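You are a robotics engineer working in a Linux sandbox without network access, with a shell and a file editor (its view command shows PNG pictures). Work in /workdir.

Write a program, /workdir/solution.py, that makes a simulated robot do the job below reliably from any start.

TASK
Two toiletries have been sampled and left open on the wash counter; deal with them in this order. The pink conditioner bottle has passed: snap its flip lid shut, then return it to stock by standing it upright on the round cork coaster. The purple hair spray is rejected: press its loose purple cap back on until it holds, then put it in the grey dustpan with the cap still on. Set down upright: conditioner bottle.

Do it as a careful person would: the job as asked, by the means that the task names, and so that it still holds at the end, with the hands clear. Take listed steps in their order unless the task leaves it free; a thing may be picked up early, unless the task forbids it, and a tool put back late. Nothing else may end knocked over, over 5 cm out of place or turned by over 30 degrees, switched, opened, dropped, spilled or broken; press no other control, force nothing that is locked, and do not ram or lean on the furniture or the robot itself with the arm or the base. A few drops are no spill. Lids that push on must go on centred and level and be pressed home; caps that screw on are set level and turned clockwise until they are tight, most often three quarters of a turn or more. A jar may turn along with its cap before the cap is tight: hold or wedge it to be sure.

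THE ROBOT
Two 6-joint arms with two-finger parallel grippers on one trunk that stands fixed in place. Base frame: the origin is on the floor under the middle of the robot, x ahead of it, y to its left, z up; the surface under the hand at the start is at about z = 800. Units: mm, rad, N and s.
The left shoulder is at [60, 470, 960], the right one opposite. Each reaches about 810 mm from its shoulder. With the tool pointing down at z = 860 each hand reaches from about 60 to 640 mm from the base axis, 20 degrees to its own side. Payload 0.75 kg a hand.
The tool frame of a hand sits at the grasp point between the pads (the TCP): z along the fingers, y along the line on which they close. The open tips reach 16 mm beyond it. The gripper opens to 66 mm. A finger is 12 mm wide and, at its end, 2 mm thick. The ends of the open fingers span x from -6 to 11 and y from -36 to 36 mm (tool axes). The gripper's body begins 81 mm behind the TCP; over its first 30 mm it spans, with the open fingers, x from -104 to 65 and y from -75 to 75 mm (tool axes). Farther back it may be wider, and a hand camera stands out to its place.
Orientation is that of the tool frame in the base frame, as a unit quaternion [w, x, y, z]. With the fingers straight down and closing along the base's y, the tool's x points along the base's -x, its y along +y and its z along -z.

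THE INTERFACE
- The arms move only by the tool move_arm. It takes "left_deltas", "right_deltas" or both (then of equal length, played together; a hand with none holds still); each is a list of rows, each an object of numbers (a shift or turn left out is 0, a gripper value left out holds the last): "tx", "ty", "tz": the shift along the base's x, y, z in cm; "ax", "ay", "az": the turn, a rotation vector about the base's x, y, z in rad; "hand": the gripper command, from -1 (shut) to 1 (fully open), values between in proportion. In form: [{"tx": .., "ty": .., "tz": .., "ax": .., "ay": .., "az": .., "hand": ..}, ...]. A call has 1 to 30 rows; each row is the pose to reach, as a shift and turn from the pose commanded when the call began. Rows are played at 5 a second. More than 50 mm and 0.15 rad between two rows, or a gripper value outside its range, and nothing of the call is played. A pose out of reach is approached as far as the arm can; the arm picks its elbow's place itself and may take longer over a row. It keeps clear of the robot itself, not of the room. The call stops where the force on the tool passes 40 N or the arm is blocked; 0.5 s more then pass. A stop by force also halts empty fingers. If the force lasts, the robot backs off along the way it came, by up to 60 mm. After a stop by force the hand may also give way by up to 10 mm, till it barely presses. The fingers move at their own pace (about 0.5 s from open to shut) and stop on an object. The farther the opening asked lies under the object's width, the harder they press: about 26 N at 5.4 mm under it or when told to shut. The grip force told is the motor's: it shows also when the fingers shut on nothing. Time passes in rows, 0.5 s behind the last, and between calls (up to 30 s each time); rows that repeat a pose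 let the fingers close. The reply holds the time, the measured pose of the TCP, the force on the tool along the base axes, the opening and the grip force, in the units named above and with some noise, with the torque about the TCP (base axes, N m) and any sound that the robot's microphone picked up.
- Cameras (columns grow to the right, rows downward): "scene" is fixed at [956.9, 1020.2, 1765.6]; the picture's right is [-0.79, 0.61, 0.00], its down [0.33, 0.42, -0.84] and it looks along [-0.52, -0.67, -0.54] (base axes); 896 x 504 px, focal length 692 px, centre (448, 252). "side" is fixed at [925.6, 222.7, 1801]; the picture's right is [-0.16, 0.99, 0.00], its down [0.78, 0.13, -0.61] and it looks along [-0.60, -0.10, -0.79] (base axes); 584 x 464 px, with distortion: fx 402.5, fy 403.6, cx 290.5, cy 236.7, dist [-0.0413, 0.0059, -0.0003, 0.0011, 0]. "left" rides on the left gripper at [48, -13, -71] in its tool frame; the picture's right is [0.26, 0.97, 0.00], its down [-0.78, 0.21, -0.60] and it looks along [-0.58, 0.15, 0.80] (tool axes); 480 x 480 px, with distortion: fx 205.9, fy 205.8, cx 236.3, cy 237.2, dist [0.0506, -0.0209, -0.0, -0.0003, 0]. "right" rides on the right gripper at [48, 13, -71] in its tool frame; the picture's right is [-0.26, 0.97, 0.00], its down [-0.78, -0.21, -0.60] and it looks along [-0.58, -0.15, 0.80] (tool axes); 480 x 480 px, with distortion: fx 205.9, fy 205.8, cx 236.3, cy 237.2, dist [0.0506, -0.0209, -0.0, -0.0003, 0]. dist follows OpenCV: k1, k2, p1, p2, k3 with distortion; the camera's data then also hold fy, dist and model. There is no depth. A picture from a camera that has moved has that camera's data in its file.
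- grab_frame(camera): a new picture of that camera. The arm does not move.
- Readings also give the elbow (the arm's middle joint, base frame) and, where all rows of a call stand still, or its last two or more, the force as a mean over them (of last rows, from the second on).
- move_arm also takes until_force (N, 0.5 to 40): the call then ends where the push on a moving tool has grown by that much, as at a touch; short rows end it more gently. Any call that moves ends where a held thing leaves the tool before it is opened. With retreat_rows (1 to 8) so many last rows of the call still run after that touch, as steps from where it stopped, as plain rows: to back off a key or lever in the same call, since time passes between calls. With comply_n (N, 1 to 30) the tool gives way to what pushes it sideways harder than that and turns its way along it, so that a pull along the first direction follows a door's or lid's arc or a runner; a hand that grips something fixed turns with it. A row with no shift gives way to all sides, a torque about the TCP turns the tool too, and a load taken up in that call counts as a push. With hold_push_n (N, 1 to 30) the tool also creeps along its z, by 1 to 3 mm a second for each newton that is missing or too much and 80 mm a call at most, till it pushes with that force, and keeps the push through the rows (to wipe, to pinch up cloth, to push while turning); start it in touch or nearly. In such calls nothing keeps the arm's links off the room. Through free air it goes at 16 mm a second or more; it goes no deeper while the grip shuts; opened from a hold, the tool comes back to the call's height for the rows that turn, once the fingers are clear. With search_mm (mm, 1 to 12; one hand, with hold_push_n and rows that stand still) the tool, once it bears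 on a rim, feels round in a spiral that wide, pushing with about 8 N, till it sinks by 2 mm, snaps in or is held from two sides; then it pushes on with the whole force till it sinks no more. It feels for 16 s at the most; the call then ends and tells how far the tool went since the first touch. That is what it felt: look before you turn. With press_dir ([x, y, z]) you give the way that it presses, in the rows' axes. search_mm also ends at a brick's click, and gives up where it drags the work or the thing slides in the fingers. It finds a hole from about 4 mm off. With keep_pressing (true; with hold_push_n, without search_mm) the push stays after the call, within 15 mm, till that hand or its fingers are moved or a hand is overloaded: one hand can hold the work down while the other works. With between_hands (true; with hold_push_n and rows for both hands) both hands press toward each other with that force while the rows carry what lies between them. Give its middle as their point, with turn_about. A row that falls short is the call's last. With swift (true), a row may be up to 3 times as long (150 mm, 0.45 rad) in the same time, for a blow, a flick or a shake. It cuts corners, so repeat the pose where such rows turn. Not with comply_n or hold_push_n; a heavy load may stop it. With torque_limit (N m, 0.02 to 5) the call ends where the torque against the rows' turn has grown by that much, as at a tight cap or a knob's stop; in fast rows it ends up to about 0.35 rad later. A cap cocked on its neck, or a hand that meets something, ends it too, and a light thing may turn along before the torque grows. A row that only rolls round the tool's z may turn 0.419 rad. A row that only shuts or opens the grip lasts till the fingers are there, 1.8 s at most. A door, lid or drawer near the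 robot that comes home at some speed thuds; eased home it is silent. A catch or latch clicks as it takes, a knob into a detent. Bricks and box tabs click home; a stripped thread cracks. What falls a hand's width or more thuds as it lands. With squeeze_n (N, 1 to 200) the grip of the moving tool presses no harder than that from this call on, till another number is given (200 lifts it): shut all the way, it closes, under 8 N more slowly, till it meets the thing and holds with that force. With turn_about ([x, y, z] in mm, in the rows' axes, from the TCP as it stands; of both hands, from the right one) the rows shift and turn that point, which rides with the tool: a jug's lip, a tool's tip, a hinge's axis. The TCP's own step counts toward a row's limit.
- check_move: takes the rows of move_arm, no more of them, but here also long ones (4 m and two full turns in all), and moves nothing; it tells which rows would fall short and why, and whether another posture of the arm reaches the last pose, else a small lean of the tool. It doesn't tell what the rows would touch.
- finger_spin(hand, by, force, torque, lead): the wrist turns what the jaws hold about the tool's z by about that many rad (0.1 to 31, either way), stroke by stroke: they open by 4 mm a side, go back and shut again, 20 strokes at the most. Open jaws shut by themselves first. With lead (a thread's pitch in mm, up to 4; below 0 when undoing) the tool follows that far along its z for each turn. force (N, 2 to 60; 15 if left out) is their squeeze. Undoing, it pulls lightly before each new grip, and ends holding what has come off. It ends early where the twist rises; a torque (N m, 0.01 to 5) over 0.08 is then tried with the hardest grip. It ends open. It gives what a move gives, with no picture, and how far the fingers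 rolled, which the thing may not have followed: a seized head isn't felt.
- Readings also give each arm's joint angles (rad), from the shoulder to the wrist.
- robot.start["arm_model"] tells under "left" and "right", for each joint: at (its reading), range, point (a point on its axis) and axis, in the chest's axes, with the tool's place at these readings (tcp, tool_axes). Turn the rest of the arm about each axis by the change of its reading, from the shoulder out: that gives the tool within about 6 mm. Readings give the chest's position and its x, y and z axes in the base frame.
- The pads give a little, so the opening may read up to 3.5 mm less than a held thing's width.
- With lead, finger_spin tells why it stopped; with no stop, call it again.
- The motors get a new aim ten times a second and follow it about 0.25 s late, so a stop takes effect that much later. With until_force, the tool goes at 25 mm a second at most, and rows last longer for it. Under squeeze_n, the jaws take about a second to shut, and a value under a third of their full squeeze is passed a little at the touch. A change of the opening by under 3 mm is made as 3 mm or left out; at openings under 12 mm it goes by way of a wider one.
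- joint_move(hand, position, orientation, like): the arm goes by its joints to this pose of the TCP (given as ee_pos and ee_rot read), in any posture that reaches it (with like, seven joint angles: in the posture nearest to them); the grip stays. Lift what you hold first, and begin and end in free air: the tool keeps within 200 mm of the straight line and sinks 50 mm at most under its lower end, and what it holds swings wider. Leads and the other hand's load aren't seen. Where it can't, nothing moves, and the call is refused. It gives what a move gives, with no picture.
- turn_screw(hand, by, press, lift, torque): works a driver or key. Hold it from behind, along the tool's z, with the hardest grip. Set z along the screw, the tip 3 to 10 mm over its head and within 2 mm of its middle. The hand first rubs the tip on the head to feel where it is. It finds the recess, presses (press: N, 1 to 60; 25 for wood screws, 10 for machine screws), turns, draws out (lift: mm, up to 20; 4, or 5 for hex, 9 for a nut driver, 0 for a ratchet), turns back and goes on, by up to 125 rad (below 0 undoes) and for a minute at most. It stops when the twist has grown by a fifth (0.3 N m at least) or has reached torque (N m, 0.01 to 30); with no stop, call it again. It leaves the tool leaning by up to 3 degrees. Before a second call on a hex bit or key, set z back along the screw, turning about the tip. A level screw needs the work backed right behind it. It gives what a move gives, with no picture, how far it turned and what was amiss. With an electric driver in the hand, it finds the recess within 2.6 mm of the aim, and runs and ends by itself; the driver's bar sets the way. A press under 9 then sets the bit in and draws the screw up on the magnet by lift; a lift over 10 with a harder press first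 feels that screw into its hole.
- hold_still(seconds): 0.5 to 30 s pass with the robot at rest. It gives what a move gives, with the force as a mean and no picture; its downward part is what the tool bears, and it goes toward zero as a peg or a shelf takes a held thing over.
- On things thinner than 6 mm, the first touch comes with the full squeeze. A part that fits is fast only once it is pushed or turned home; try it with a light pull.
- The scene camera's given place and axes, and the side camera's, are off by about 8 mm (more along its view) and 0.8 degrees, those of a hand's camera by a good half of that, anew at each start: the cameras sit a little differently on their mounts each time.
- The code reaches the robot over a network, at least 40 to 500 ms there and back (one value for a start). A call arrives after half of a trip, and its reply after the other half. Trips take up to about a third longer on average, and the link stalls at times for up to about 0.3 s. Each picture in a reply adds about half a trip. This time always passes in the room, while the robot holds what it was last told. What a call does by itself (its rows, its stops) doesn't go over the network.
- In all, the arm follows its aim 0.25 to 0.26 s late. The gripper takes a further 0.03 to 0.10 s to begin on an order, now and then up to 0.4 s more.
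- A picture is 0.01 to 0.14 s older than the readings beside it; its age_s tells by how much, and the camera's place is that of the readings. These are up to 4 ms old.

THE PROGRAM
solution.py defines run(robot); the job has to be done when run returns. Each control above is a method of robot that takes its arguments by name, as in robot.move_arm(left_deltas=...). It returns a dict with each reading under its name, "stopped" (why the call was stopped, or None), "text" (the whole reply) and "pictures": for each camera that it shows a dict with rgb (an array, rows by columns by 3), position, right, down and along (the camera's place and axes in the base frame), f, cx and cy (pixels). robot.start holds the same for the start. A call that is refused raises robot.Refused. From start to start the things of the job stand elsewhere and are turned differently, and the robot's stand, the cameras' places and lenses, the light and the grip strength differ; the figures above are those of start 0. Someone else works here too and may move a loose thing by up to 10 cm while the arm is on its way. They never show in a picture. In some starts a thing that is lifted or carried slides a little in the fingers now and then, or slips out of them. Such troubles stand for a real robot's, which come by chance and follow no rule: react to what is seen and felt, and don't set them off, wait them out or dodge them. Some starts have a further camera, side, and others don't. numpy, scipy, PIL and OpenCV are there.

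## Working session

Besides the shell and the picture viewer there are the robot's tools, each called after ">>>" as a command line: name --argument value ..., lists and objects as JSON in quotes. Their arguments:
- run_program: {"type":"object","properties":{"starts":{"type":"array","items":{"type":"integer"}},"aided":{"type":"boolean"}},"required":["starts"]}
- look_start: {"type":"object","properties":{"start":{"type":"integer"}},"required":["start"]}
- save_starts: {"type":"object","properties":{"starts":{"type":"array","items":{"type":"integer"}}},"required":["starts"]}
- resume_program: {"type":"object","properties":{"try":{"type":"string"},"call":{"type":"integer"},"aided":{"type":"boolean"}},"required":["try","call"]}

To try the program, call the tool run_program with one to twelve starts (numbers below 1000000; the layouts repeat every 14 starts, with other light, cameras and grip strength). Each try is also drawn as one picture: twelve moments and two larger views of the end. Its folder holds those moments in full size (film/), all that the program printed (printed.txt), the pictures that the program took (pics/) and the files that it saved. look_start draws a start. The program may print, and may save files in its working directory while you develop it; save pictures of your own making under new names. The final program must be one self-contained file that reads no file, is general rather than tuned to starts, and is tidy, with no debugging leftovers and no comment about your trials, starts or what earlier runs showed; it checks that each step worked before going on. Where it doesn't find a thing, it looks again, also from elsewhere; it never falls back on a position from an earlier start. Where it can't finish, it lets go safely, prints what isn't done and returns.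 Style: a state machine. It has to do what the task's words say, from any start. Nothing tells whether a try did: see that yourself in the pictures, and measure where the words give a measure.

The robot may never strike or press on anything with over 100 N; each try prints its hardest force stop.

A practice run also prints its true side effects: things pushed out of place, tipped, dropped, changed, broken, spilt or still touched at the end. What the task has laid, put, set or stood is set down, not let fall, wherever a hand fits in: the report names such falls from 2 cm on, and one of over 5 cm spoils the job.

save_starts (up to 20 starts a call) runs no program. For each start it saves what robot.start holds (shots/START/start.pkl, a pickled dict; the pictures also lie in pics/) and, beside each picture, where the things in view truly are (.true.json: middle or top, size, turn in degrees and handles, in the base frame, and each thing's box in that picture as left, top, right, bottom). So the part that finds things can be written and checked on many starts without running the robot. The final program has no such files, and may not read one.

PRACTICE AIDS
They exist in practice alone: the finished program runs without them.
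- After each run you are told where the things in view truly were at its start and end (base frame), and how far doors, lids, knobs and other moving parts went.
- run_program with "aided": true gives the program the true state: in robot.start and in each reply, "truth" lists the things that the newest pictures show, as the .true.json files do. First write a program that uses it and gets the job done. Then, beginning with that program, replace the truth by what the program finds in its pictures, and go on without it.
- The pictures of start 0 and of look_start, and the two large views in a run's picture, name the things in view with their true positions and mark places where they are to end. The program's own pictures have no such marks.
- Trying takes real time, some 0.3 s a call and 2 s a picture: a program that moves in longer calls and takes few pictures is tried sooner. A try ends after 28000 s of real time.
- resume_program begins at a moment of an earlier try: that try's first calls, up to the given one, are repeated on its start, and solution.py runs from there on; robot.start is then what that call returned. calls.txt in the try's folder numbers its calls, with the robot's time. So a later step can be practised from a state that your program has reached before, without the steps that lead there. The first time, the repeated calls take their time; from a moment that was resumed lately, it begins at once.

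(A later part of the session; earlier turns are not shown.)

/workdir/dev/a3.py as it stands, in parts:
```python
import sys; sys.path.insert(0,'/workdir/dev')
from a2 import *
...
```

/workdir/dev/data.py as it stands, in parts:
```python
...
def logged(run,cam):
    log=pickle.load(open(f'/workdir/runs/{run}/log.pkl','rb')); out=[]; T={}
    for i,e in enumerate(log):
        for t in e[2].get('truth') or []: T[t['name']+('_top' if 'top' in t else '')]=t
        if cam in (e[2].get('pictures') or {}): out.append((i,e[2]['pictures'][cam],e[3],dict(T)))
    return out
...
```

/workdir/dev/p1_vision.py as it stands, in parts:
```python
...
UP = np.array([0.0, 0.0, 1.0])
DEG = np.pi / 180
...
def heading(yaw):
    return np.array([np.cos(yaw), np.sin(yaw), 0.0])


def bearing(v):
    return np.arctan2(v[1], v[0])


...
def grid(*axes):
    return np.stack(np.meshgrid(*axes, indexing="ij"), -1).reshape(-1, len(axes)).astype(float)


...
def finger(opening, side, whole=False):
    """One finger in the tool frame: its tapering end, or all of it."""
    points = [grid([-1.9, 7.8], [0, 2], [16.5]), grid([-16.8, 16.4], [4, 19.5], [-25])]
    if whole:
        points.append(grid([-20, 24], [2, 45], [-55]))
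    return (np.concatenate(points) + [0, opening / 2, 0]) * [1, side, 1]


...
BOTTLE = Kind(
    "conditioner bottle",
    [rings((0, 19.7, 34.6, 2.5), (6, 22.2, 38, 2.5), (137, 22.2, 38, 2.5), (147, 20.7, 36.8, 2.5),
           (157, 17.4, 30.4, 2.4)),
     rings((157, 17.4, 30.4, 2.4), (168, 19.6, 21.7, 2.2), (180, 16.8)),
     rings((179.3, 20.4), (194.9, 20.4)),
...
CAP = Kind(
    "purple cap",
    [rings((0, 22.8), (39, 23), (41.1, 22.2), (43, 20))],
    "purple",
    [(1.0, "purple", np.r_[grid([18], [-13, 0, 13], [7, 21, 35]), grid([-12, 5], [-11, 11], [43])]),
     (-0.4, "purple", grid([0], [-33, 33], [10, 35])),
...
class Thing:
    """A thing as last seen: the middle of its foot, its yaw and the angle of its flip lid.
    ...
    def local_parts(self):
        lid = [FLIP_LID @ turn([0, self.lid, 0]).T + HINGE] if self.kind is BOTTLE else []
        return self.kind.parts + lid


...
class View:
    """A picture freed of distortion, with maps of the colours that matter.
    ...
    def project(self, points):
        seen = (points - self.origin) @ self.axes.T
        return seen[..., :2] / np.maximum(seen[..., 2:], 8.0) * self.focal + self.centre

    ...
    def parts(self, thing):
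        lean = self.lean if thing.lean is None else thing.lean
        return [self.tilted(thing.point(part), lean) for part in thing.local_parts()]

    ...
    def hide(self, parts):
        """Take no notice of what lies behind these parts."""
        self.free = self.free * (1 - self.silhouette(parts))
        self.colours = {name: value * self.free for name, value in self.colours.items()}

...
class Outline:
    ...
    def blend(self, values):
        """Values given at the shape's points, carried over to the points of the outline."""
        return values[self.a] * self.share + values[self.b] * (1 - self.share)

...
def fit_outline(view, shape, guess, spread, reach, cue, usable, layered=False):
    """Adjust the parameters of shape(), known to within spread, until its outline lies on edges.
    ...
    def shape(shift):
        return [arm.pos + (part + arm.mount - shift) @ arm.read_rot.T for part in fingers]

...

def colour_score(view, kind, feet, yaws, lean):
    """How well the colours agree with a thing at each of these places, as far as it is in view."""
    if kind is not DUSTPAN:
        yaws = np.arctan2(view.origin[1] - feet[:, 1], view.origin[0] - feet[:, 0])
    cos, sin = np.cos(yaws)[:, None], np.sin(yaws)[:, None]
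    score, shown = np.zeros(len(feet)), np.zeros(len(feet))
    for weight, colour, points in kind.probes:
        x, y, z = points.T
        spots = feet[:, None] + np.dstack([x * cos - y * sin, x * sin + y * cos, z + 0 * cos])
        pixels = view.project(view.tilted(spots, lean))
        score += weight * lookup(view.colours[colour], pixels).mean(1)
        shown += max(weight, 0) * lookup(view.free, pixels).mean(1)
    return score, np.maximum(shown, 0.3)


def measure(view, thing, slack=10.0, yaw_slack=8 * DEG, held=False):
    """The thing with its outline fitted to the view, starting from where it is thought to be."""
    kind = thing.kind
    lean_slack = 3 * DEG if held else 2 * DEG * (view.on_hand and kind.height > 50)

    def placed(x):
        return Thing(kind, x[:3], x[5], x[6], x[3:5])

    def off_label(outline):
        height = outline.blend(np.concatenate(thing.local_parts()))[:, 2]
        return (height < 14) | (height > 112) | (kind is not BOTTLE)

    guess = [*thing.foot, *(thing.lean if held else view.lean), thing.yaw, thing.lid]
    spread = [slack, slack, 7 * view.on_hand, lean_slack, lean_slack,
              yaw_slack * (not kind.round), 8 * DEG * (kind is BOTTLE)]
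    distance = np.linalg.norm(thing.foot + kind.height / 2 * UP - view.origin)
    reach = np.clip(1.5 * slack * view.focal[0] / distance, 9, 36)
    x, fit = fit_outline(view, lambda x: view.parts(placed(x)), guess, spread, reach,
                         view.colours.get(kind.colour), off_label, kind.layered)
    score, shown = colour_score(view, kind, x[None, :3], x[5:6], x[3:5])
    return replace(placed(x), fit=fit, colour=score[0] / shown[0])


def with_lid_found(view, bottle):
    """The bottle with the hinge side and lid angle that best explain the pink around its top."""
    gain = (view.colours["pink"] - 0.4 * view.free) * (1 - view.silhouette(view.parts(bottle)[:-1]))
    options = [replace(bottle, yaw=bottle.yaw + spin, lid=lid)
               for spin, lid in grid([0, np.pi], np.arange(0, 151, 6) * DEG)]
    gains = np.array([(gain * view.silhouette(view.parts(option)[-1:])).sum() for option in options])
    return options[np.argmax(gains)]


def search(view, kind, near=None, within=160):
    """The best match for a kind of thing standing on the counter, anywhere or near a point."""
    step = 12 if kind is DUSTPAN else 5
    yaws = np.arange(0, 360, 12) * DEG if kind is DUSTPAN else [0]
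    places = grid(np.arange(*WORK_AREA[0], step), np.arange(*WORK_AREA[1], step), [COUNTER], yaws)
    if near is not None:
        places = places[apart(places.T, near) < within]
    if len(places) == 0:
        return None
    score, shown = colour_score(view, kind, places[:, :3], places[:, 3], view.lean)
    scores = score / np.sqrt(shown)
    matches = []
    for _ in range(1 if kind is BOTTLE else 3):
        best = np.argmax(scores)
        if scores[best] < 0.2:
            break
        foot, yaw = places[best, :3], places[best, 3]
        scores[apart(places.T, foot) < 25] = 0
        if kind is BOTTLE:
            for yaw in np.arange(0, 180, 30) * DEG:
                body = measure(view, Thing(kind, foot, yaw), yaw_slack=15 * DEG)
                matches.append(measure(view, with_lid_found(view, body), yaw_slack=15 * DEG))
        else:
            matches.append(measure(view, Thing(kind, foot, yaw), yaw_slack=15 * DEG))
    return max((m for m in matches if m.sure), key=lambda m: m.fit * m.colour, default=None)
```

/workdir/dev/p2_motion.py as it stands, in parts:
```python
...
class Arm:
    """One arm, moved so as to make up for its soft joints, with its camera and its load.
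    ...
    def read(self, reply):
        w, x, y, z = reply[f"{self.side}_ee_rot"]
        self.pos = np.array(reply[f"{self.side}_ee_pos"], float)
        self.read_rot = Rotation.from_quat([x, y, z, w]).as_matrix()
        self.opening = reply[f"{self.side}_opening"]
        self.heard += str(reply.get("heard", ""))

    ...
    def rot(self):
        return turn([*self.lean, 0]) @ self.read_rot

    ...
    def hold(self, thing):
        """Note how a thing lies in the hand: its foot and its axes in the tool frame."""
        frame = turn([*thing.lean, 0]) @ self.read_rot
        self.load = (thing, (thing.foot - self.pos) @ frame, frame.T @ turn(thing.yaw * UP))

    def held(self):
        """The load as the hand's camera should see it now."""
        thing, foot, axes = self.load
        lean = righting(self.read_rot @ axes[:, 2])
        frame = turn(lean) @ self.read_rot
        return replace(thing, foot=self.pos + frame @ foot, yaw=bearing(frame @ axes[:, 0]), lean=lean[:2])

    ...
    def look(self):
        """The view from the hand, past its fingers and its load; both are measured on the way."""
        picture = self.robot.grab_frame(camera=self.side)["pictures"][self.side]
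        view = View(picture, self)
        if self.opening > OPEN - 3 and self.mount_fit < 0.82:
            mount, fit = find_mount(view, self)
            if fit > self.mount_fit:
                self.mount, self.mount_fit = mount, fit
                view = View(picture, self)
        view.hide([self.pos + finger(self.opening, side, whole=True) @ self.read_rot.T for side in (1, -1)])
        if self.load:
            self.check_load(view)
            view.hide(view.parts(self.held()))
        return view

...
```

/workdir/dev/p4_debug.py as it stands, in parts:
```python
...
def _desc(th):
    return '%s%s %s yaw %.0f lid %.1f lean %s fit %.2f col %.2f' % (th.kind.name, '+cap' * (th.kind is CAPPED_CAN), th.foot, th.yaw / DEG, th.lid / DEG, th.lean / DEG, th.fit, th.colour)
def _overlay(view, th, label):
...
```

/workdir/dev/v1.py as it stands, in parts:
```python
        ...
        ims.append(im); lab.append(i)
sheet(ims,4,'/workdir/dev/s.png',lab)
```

View /workdir/runs/013_start0/seen0.jpg

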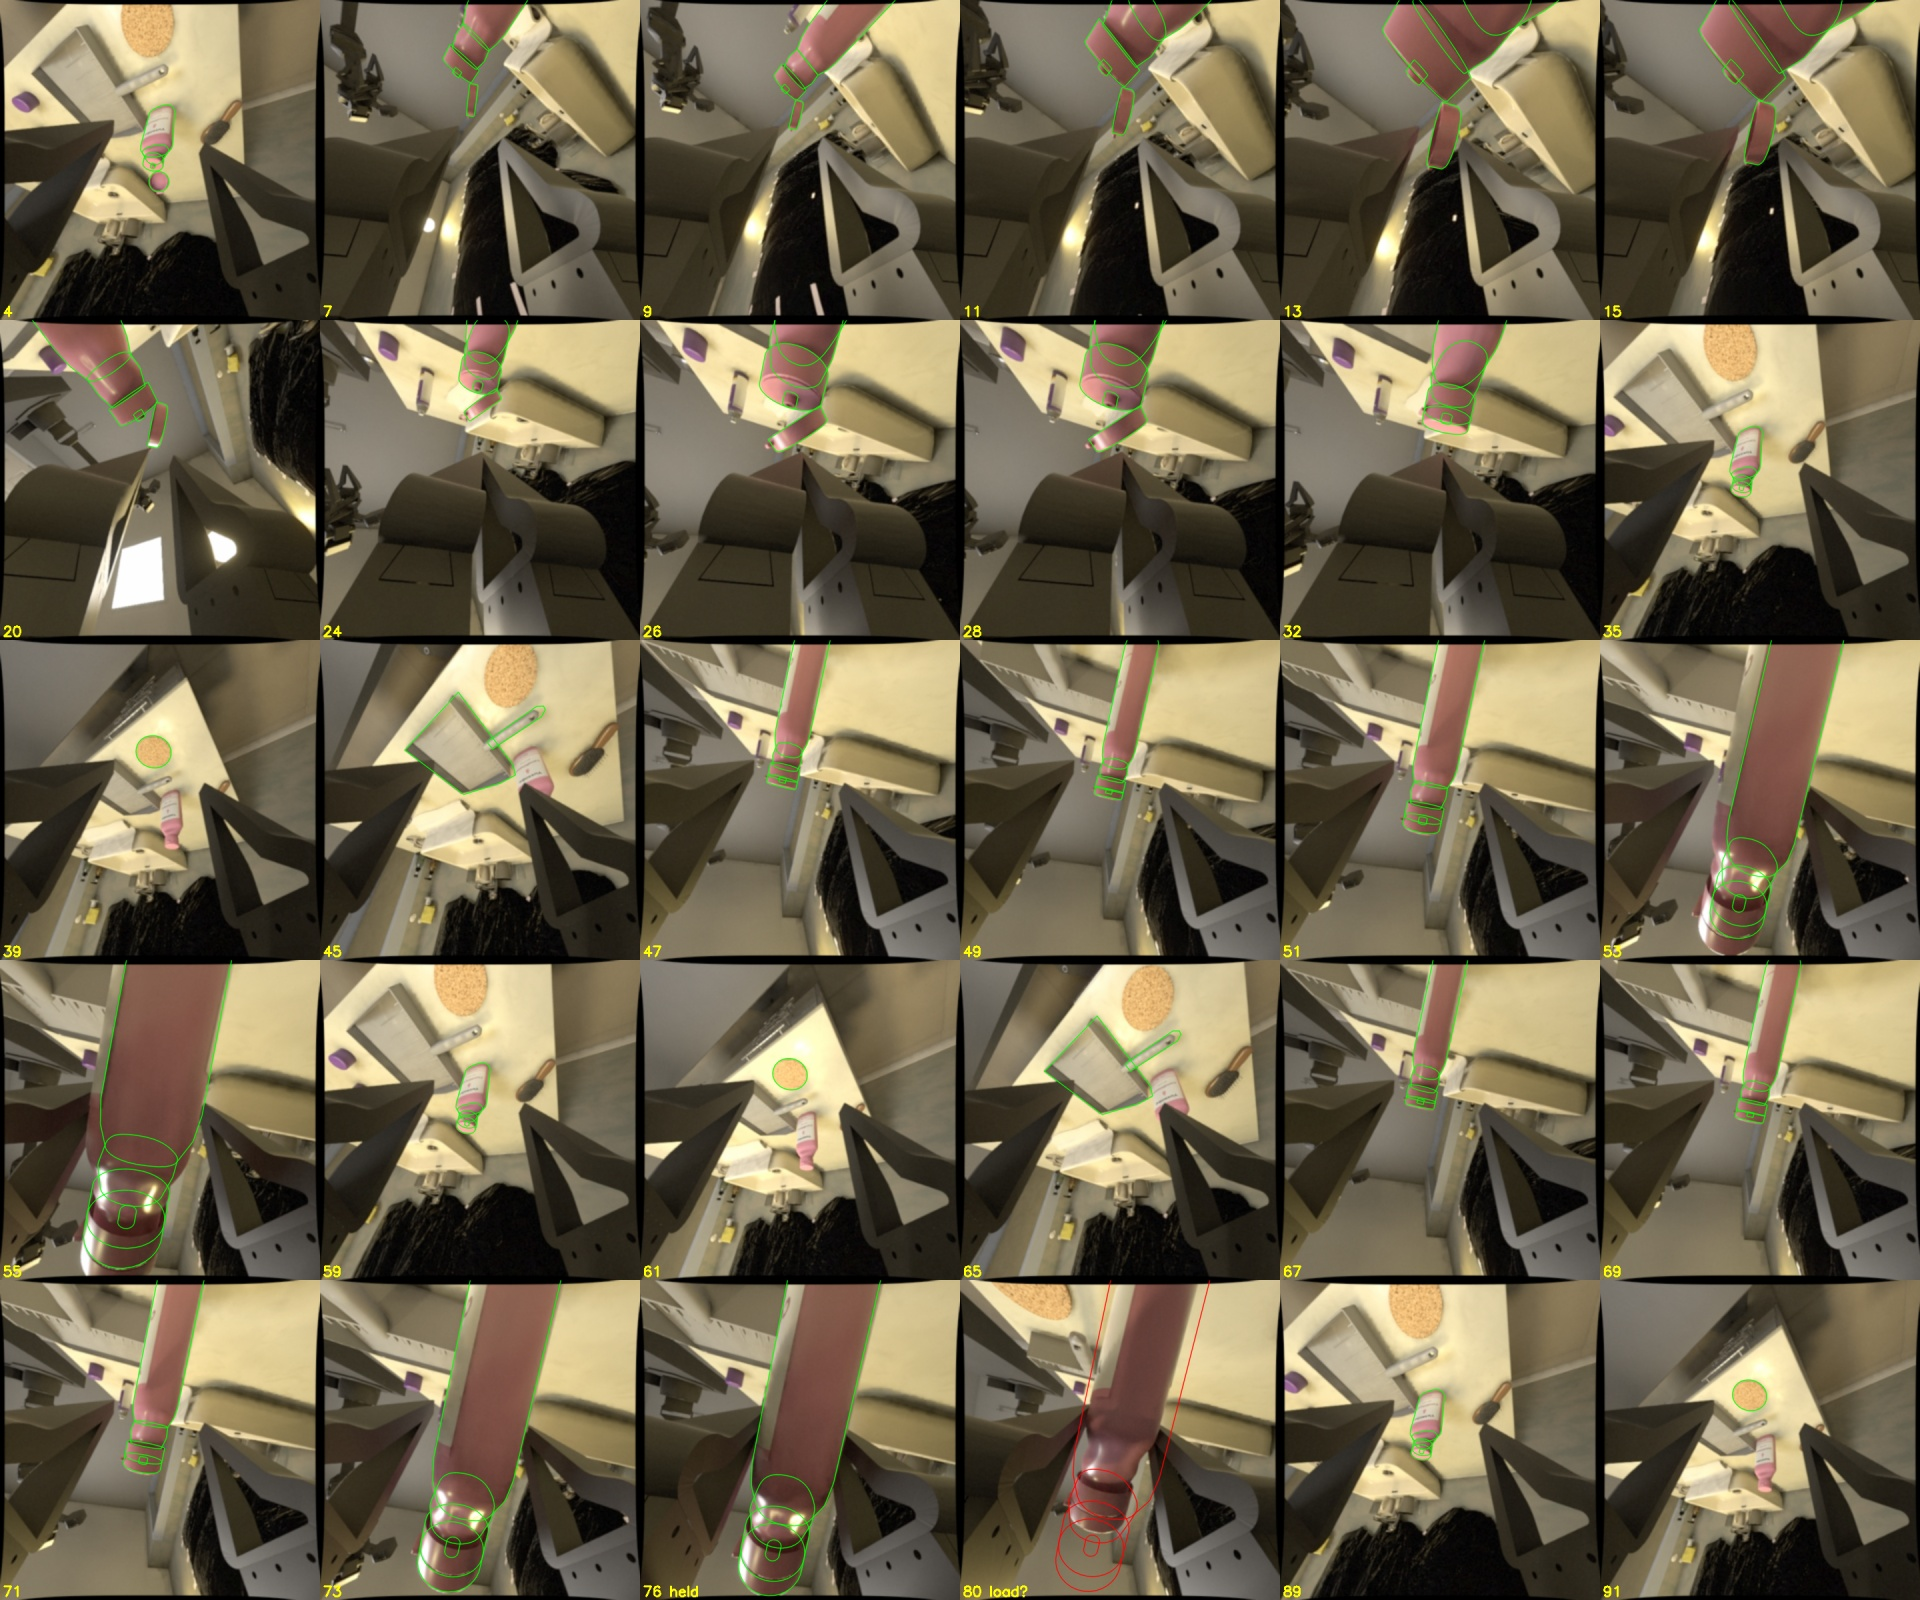

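```bash
cd /workdir; cat > dev/rp.py <<'EOF'
"""replay helper: views from a logged run"""
import sys,pickle,numpy as np,cv2,importlib.util
sys.path.insert(0,'/workdir'); sys.path.insert(0,'/workdir/dev')
src=open('/workdir/dev/p1_vision.py').read()+open('/workdir/dev/p2_motion.py').read()+open('/workdir/dev/p3_job.py').read()
import types
S=types.ModuleType('S'); sys.modules['S']=S; exec(compile(src,'S','exec'),S.__dict__)
globals().update({k:v for k,v in S.__dict__.items() if not k.startswith('__')})
np.set_printoptions(precision=1,suppress=True,linewidth=200)
_logs={}
def log(run):
    if run not in _logs: _logs[run]=pickle.load(open(f'/workdir/runs/{run}/log.pkl','rb'))
    return _logs[run]
class FR:
    def __init__(s,r): s.start=r
def hand_view(run,n,side,lean,mount):
    e=log(run)[n]; arm=Arm(FR(e[3]),side); arm.lean=np.array(lean)*DEG; arm.mount=np.array(mount,float)
    v=View(e[2]['pictures'][side],arm)
    v.hide([arm.pos+finger(arm.opening,s,whole=True)@arm.read_rot.T for s in (1,-1)])
    return arm,v
def desc(th): return 'None' if th is None else '%s %s yaw %.0f lid %.1f lean %s fit %.2f col %.2f'%(th.kind.name[:8],th.foot,th.yaw/DEG,th.lid/DEG,th.lean/DEG,th.fit,th.colour)
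def overlay(view,ths,label='',size=480,g=.6):
    im=np.ascontiguousarray(np.uint8(255*(np.clip(view.rgb,0,255)/255.)**g))
    for th,c in zip(ths,[(0,255,0),(0,255,255),(255,255,0)]):
        if th is not None:
            for part in view.parts(th): cv2.polylines(im,[cv2.convexHull(np.int32(view.project(part)*8))],True,c,1,cv2.LINE_AA,3)
    cv2.putText(im,label,(4,im.shape[0]-6),0,.7,(255,255,0),2)
    return cv2.resize(im,(size,size),interpolation=cv2.INTER_AREA) if im.shape[0]==im.shape[1] else im
def sheet(ims,name='/workdir/dev/s.png',n=4):
    ims=ims+[ims[0]*0]*(-len(ims)%n)
    cv2.imwrite(name,np.vstack([np.hstack(ims[i:i+n]) for i in range(0,len(ims),n)])[...,::-1])
EOF
cat > dev/h1.py <<'EOF'
from rp import *
ims=[]
M=(1.4,-1.1,-2.3)
for n,foot,yaw,lean in [(53,(522.3,63.9,787.5),178,(-.3,2.9)),(55,(523,64,788),178,(-.3,2.9)),(73,(522.7,63.8,787.1),178,(0,3)),(103,(530.8,53.5,787.5),175,(-.2,2.6))]:
    arm,v=hand_view('013_start0',n,'left',lean,M)
    th=Thing(BOTTLE,np.array(foot),yaw*DEG,0)
    for sl in (2,3,5,10):
        m=measure(v,th,slack=sl,yaw_slack=2*DEG); print(n,sl,desc(m))
        if sl==3: m3=m
    ims.append(overlay(v,[m3],str(n)))
for n in (80,237,246,248):
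    arm,v=hand_view('013_start0',n,'left' if n<150 else 'right',(0,0),M if n<150 else (.7,1.6,-2.8))
    ims.append(overlay(v,[],str(n)))
sheet(ims)
EOF
cd dev; python3 h1.py
```

```text
53 2 conditio [523.7  64.7 790.7] yaw 177 lid -1.5 lean [-1.5  3.2] fit 0.69 col 0.80
53 3 conditio [523.7  64.8 790.7] yaw 177 lid -1.4 lean [-1.6  3.2] fit 0.69 col 0.80
53 5 conditio [523.7  64.8 790.6] yaw 177 lid -1.3 lean [-1.6  3.2] fit 0.68 col 0.80
53 10 conditio [523.7  65.  790. ] yaw 177 lid -19.6 lean [-2.5  3. ] fit 0.58 col 0.75
55 2 conditio [524.5  65.6 789.9] yaw 178 lid 1.6 lean [-2.7  3.1] fit 0.64 col 0.79
55 3 conditio [524.5  65.6 789.9] yaw 178 lid 1.5 lean [-2.7  3.1] fit 0.64 col 0.79
55 5 conditio [524.5  65.6 789.9] yaw 178 lid 1.4 lean [-2.7  3.1] fit 0.64 col 0.79
55 10 conditio [525.5  61.8 792.8] yaw 177 lid -5.6 lean [0.9 4.1] fit 0.60 col 0.80
73 2 conditio [524.3  64.6 789.9] yaw 178 lid -0.7 lean [-2.   3.4] fit 0.69 col 0.80
73 3 conditio [524.2  64.4 789.7] yaw 177 lid -0.3 lean [-1.8  3.3] fit 0.69 col 0.80
73 5 conditio [524.2  64.4 789.6] yaw 177 lid -0.4 lean [-1.8  3.3] fit 0.70 col 0.80
73 10 conditio [524.2  64.4 789.6] yaw 177 lid -0.4 lean [-1.7  3.3] fit 0.70 col 0.80
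103 2 conditio [532.3  55.  790.7] yaw 173 lid -2.2 lean [-1.7  3.2] fit 0.67 col 0.80
103 3 conditio [532.5  55.2 790.4] yaw 174 lid -1.3 lean [-1.9  3.5] fit 0.68 col 0.81
103 5 conditio [532.3  55.  790.7] yaw 173 lid -2.6 lean [-1.6  3.3] fit 0.67 col 0.80
103 10 conditio [532.5  55.2 790.5] yaw 174 lid -1.7 lean [-1.9  3.5] fit 0.68 col 0.81
```

View /workdir/dev/s.png

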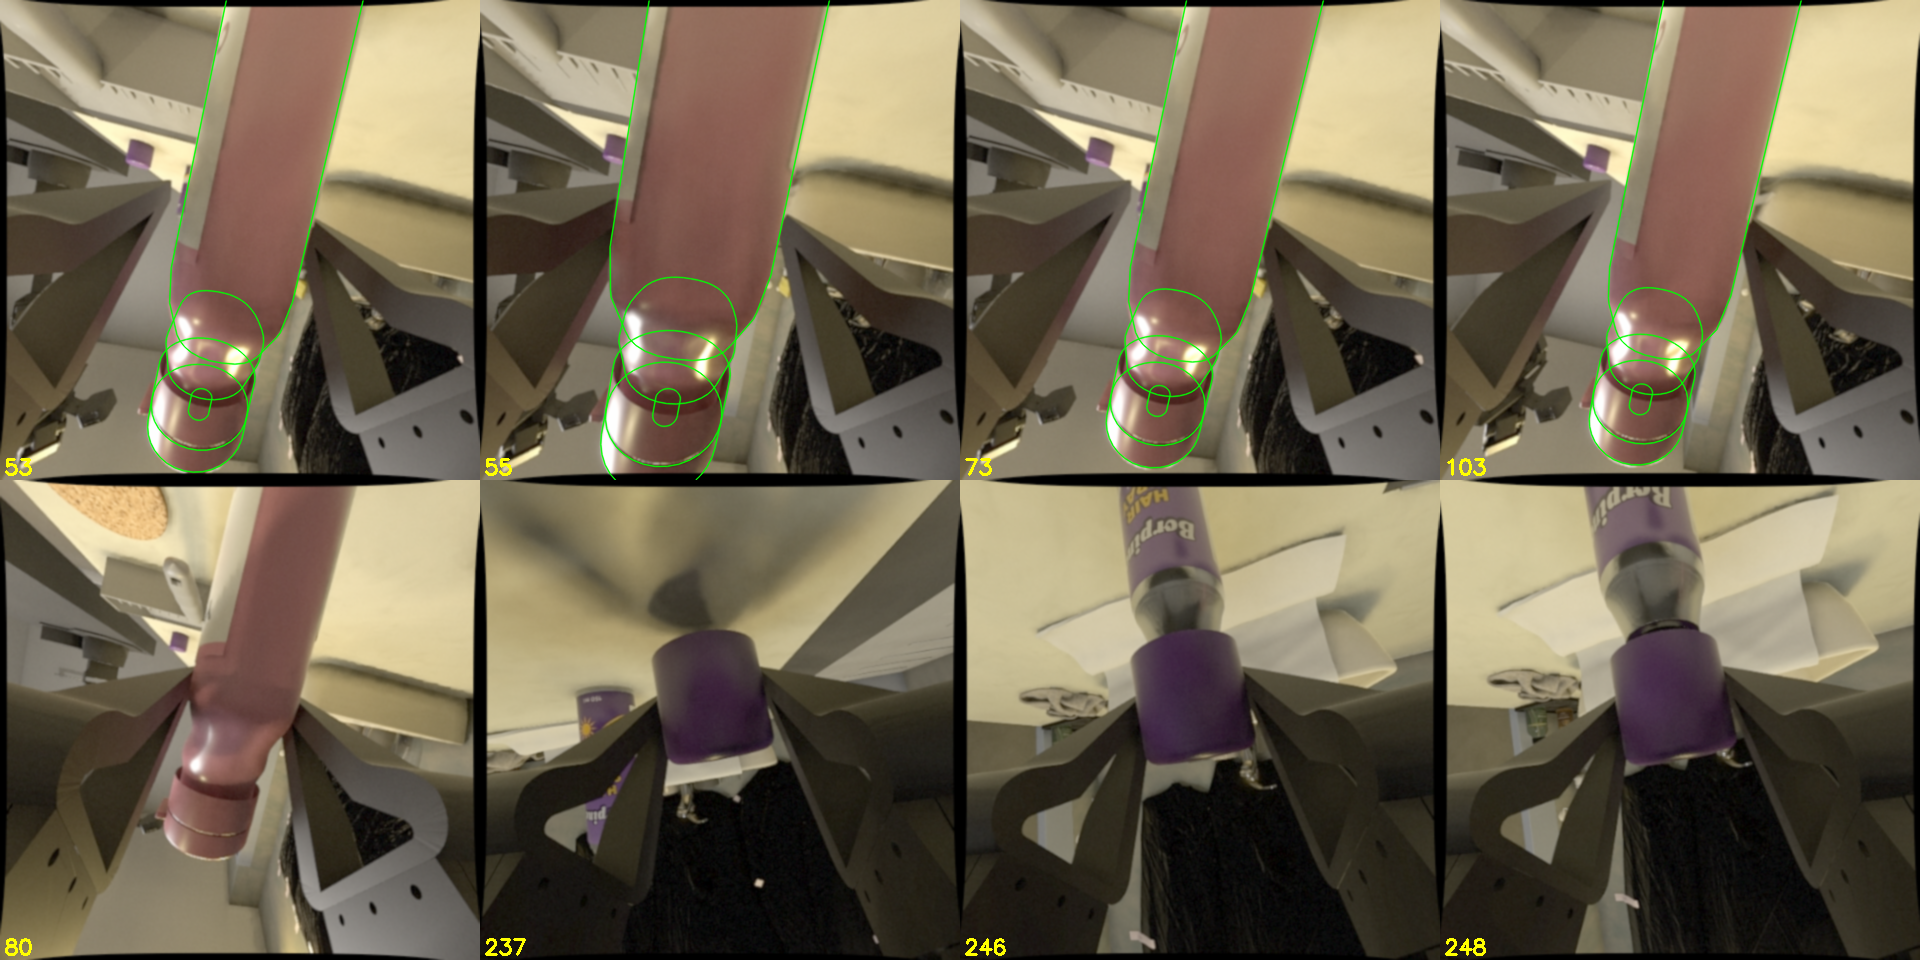

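```bash
cd /workdir; cp dev/p1_vision.py dev/old_p1_v1.py; cp dev/p2_motion.py dev/old_p2_v1.py; cp dev/p3_job.py dev/old_p3_v1.py
python3 - <<'EOF'
import re
p='dev/p1_vision.py'; s=open(p).read()
s=s.replace('''def colour_score(view, kind, feet, yaws, lean):
    """How well the colours agree with a thing at each of these places, as far as it is in view."""
''','''def colour_score(view, kind, feet, yaws, lean, close=False):
    """How well the colours agree with a thing at each of these places, as far as it is in view.

    In a close view the fingers and their shadows surround the thing, so only its own colours count.
    """
''')
s=s.replace('''    for weight, colour, points in kind.probes:
        x, y, z = points.T
''','''    for weight, colour, points in kind.probes:
        if close and weight < 0:
            continue
        x, y, z = points.T
''')
old=s[s.index('def measure('):s.index('def with_lid_found')]
new='''def measure(view, thing, slack=10.0, yaw_slack=8 * DEG, tilt_slack=None):
    """The thing with its outline fitted to the view, starting from where it is thought to be.

    A standing thing shows how the hand leans; a held one, given a tilt_slack, has a lean of its own.
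    """
    kind, lean = thing.kind, thing.lean
    distance = np.linalg.norm(thing.foot + 0.7 * kind.height * UP - view.origin)
    if tilt_slack is None:
        lean, tilt_slack = view.lean, 2 * DEG * (view.on_hand and kind.height > distance / 5)

    def placed(x):
        return Thing(kind, x[:3], x[5], x[6], x[3:5])

    def off_label(outline):
        height = outline.blend(np.concatenate(thing.local_parts()))[:, 2]
        return (height < 14) | (height > 112) | (kind is not BOTTLE)

    guess = [*thing.foot, *lean, thing.yaw, thing.lid]
    spread = [slack, slack, min(slack, 7) * view.on_hand, tilt_slack, tilt_slack,
              yaw_slack * (not kind.round), 0.8 * slack * DEG * (kind is BOTTLE)]
    reach = np.clip(1.5 * slack * view.focal[0] / distance, 9, 36)
    x, fit = fit_outline(view, lambda x: view.parts(placed(x)), guess, spread, reach,
                         view.colours.get(kind.colour), off_label, kind.layered)
    score, shown = colour_score(view, kind, x[None, :3], x[5:6], x[3:5], close=distance < 160)
    return replace(placed(x), fit=fit, colour=score[0] / shown[0])


def best(matches):
    return max((m for m in matches if m and m.sure), key=lambda m: m.fit ** 2 * m.colour, default=None)


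'''
s=s.replace(old,new)
s=s.replace("    return max((m for m in matches if m.sure), key=lambda m: m.fit * m.colour, default=None)","    return best(matches)")
open(p,'w').write(s)
EOF
cat > dev/h2.py <<'EOF'
from rp import *
M=(.7,1.6,-2.8)
for seq in ((171,173,175,177,179),(190,192,194,196,198),(228,230,232,234)):
    th=Thing(CAP,np.array([332.,-262,799])); lean=np.array([1.5,2.])
    for n in seq:
        arm,v=hand_view('013_start0',n,'right',lean,M)
        m=best([measure(v,th,3.5),measure(v,th)]); print(n,desc(m)); th=m; lean=m.lean/DEG
    print()
arm.hold(th); load=arm.load
for n in (237,240,242,244,246,248):
    arm,v=hand_view('013_start0',n,'right',lean,M); arm.load=load
    e=arm.held()
    m=measure(v,e,3,2*DEG,1*DEG); m2=measure(v,e,8,2*DEG,6*DEG); arm.hold(m); load=arm.load
    print(n,desc(m),load[1],load[2][:,2]*57.3,'|',desc(m2))
M=(1.4,-1.1,-2.3)
arm,v=hand_view('013_start0',76,'left',(-2,3),M); m=measure(v,Thing(BOTTLE,np.array([524,65.3,806.8]),178*DEG,0),3.5); arm.hold(m); load=arm.load; print(desc(m))
arm,v=hand_view('013_start0',80,'left',(-2,3),M); arm.load=load; e=arm.held(); print(desc(e))
ahead=heading(bearing(arm.rot[:,2]))
import time; t=time.time()
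for d,a in grid([0,12,24,36,48],[-12,0,12,24]):
    print(d,a,desc(measure(v,replace(e,foot=e.foot-d*UP+a*ahead),8,2*DEG,6*DEG)))
print(time.time()-t)
EOF
cd dev; python3 h2.py
```

```text
171 purple c [ 332.7 -263.5  799. ] yaw 0 lid 0.0 lean [0.8 1.2] fit 0.86 col 0.89
173 purple c [ 333.3 -263.5  800.2] yaw 0 lid 0.0 lean [0.4 0.7] fit 0.87 col 0.94
175 purple c [ 332.8 -267.1  798.6] yaw 0 lid 0.0 lean [ 0.6 -1.2] fit 0.86 col 1.00
177 purple c [ 331.7 -269.9  797.4] yaw 0 lid 0.0 lean [ 0.5 -1.8] fit 0.72 col 0.94
179 purple c [ 330.4 -270.1  797.1] yaw 0 lid 0.0 lean [ 0.8 -1.9] fit 0.73 col 0.92

190 purple c [ 332.9 -263.4  799.2] yaw 0 lid 0.0 lean [0.8 1.2] fit 0.86 col 0.88
192 purple c [ 333.5 -263.7  799.9] yaw 0 lid 0.0 lean [0.2 0.6] fit 0.87 col 0.93
194 purple c [ 332.6 -267.   798.8] yaw 0 lid 0.0 lean [ 0.6 -1.3] fit 0.86 col 1.00
196 purple c [ 331.1 -269.9  796.6] yaw 0 lid 0.0 lean [ 0.5 -1.9] fit 0.72 col 0.91
198 purple c [ 330.7 -270.6  797.4] yaw 0 lid 0.0 lean [ 0.7 -1.8] fit 0.73 col 0.92

228 purple c [ 333.2 -262.9  798.9] yaw 0 lid 0.0 lean [0.8 1.1] fit 0.86 col 0.88
230 purple c [ 333.7 -263.7  800.3] yaw 0 lid 0.0 lean [0.4 0.6] fit 0.87 col 0.94
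232 purple c [ 332.3 -267.5  798.9] yaw 0 lid 0.0 lean [ 0.5 -1.4] fit 0.85 col 1.00
234 purple c [ 330.9 -269.4  797.2] yaw 0 lid 0.0 lean [ 0.4 -1.8] fit 0.73 col 0.90

237 purple c [ 332.6 -266.3  820.5] yaw 0 lid 0.0 lean [ 0.9 -1.4] fit 0.79 col 1.00 [17.9 -0.3 15.5] [-42.8  -0.9 -38.1] | purple c [ 332.6 -266.2  820.5] yaw 0 lid 0.0 lean [ 1.3 -1.2] fit 0.79 col 1.00
240 purple c [ 439.9 -375.2  984.3] yaw -20 lid 0.0 lean [-0.2 -4.2] fit 0.78 col 1.00 [17.2 -0.4 16.1] [-42.6  -0.6 -38.4] | purple c [ 439.9 -375.1  984.3] yaw -20 lid 0.0 lean [ 0.3 -3.8] fit 0.78 col 1.00
242 purple c [ 436.7 -358.4  996.1] yaw -19 lid 0.0 lean [-1.4 -2.3] fit 0.79 col 1.00 [17.4 -0.1 15.8] [-42.5  -0.8 -38.5] | purple c [ 436.7 -358.4  996.2] yaw -19 lid 0.0 lean [-1.4 -2.2] fit 0.79 col 1.00
244 purple c [ 434.6 -359.4  968.5] yaw -19 lid 0.0 lean [ 0.5 -3.6] fit 0.81 col 1.00 [17.8 -0.1 16.5] [-42.4  -0.4 -38.6] | purple c [ 434.6 -359.4  968.5] yaw -19 lid 0.0 lean [ 0.7 -3.6] fit 0.80 col 1.00
246 purple c [ 431.8 -357.6  951.8] yaw -19 lid 0.0 lean [ 0.8 -3. ] fit 0.81 col 1.00 [18.  -0.3 15.7] [-42.6  -0.2 -38.4] | purple c [ 431.9 -357.6  951.7] yaw -19 lid 0.0 lean [ 0.8 -3.3] fit 0.81 col 1.00
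248 purple c [ 435.  -356.7  953.3] yaw -19 lid 0.0 lean [1.8 2.8] fit 0.74 col 1.00 [18.   0.2 14.9] [-42.7   0.  -38.2] | purple c [ 435.1 -356.7  953.3] yaw -19 lid 0.0 lean [1.9 2.7] fit 0.73 col 1.00
conditio [524.1  65.3 806.7] yaw 178 lid -0.7 lean [-2.6  2.5] fit 0.68 col 0.73
conditio [474.9 216.5 817.3] yaw 179 lid -0.7 lean [-2.  2.] fit 0.68 col 0.73
0.0 -12.0 conditio [478.3 224.7 820.5] yaw 179 lid 0.0 lean [-3.4  0.3] fit 0.19 col 0.26
0.0 0.0 conditio [468.2 199.1 822.6] yaw 179 lid -0.4 lean [-3.  -6.2] fit 0.23 col 0.76
0.0 12.0 conditio [470.  201.4 810.1] yaw 179 lid -2.0 lean [ 0.5 -0.8] fit 0.29 col 0.70
0.0 24.0 conditio [472.4 192.  813.9] yaw 179 lid -0.9 lean [-4.  -1.5] fit 0.36 col 0.86
12.0 -12.0 conditio [479.1 230.6 801.3] yaw 178 lid -1.0 lean [1.6 5.9] fit 0.23 col 0.46
12.0 0.0 conditio [474.6 206.5 803.2] yaw 179 lid -0.6 lean [2.3 5.8] fit 0.33 col 0.90
12.0 12.0 conditio [474.8 204.6 800.7] yaw 178 lid -0.4 lean [-2.2  4.1] fit 0.44 col 0.86
12.0 24.0 conditio [474.8 204.5 791.5] yaw 178 lid -0.5 lean [-2.  4.] fit 0.73 col 0.95
24.0 -12.0 conditio [475.8 210.8 791.3] yaw 179 lid 4.1 lean [17.9  0.9] fit 0.34 col 0.80
24.0 0.0 conditio [474.8 204.7 791.3] yaw 178 lid -0.2 lean [-2.1  4.1] fit 0.73 col 0.96
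24.0 12.0 conditio [474.7 204.4 791.3] yaw 177 lid -0.2 lean [-2.   3.9] fit 0.74 col 0.96
24.0 24.0 conditio [475.4 203.  786.4] yaw 179 lid -6.4 lean [-7.1  3.1] fit 0.54 col 0.87
36.0 -12.0 conditio [474.7 204.6 791.2] yaw 177 lid -0.1 lean [-2.   3.9] fit 0.73 col 0.96
36.0 0.0 conditio [474.7 204.5 791.3] yaw 177 lid -0.1 lean [-2.   3.9] fit 0.74 col 0.96
36.0 12.0 conditio [474.8 205.5 780.9] yaw 179 lid -1.7 lean [-3.2  4.2] fit 0.56 col 0.87
36.0 24.0 conditio [474.8 205.4 781.4] yaw 179 lid -2.6 lean [-3.3  4.2] fit 0.55 col 0.87
48.0 -12.0 conditio [474.8 205.7 780.3] yaw 179 lid -0.5 lean [-3.1  4.2] fit 0.54 col 0.87
48.0 0.0 conditio [474.8 205.5 780.9] yaw 179 lid -1.8 lean [-3.2  4.2] fit 0.55 col 0.87
48.0 12.0 conditio [475.  203.2 767.8] yaw 177 lid -0.2 lean [-5.6  3.5] fit 0.41 col 0.80
48.0 24.0 conditio [475.2 202.5 767.9] yaw 177 lid 0.9 lean [-6.4  3.3] fit 0.41 col 0.80
0.30947399139404297
```

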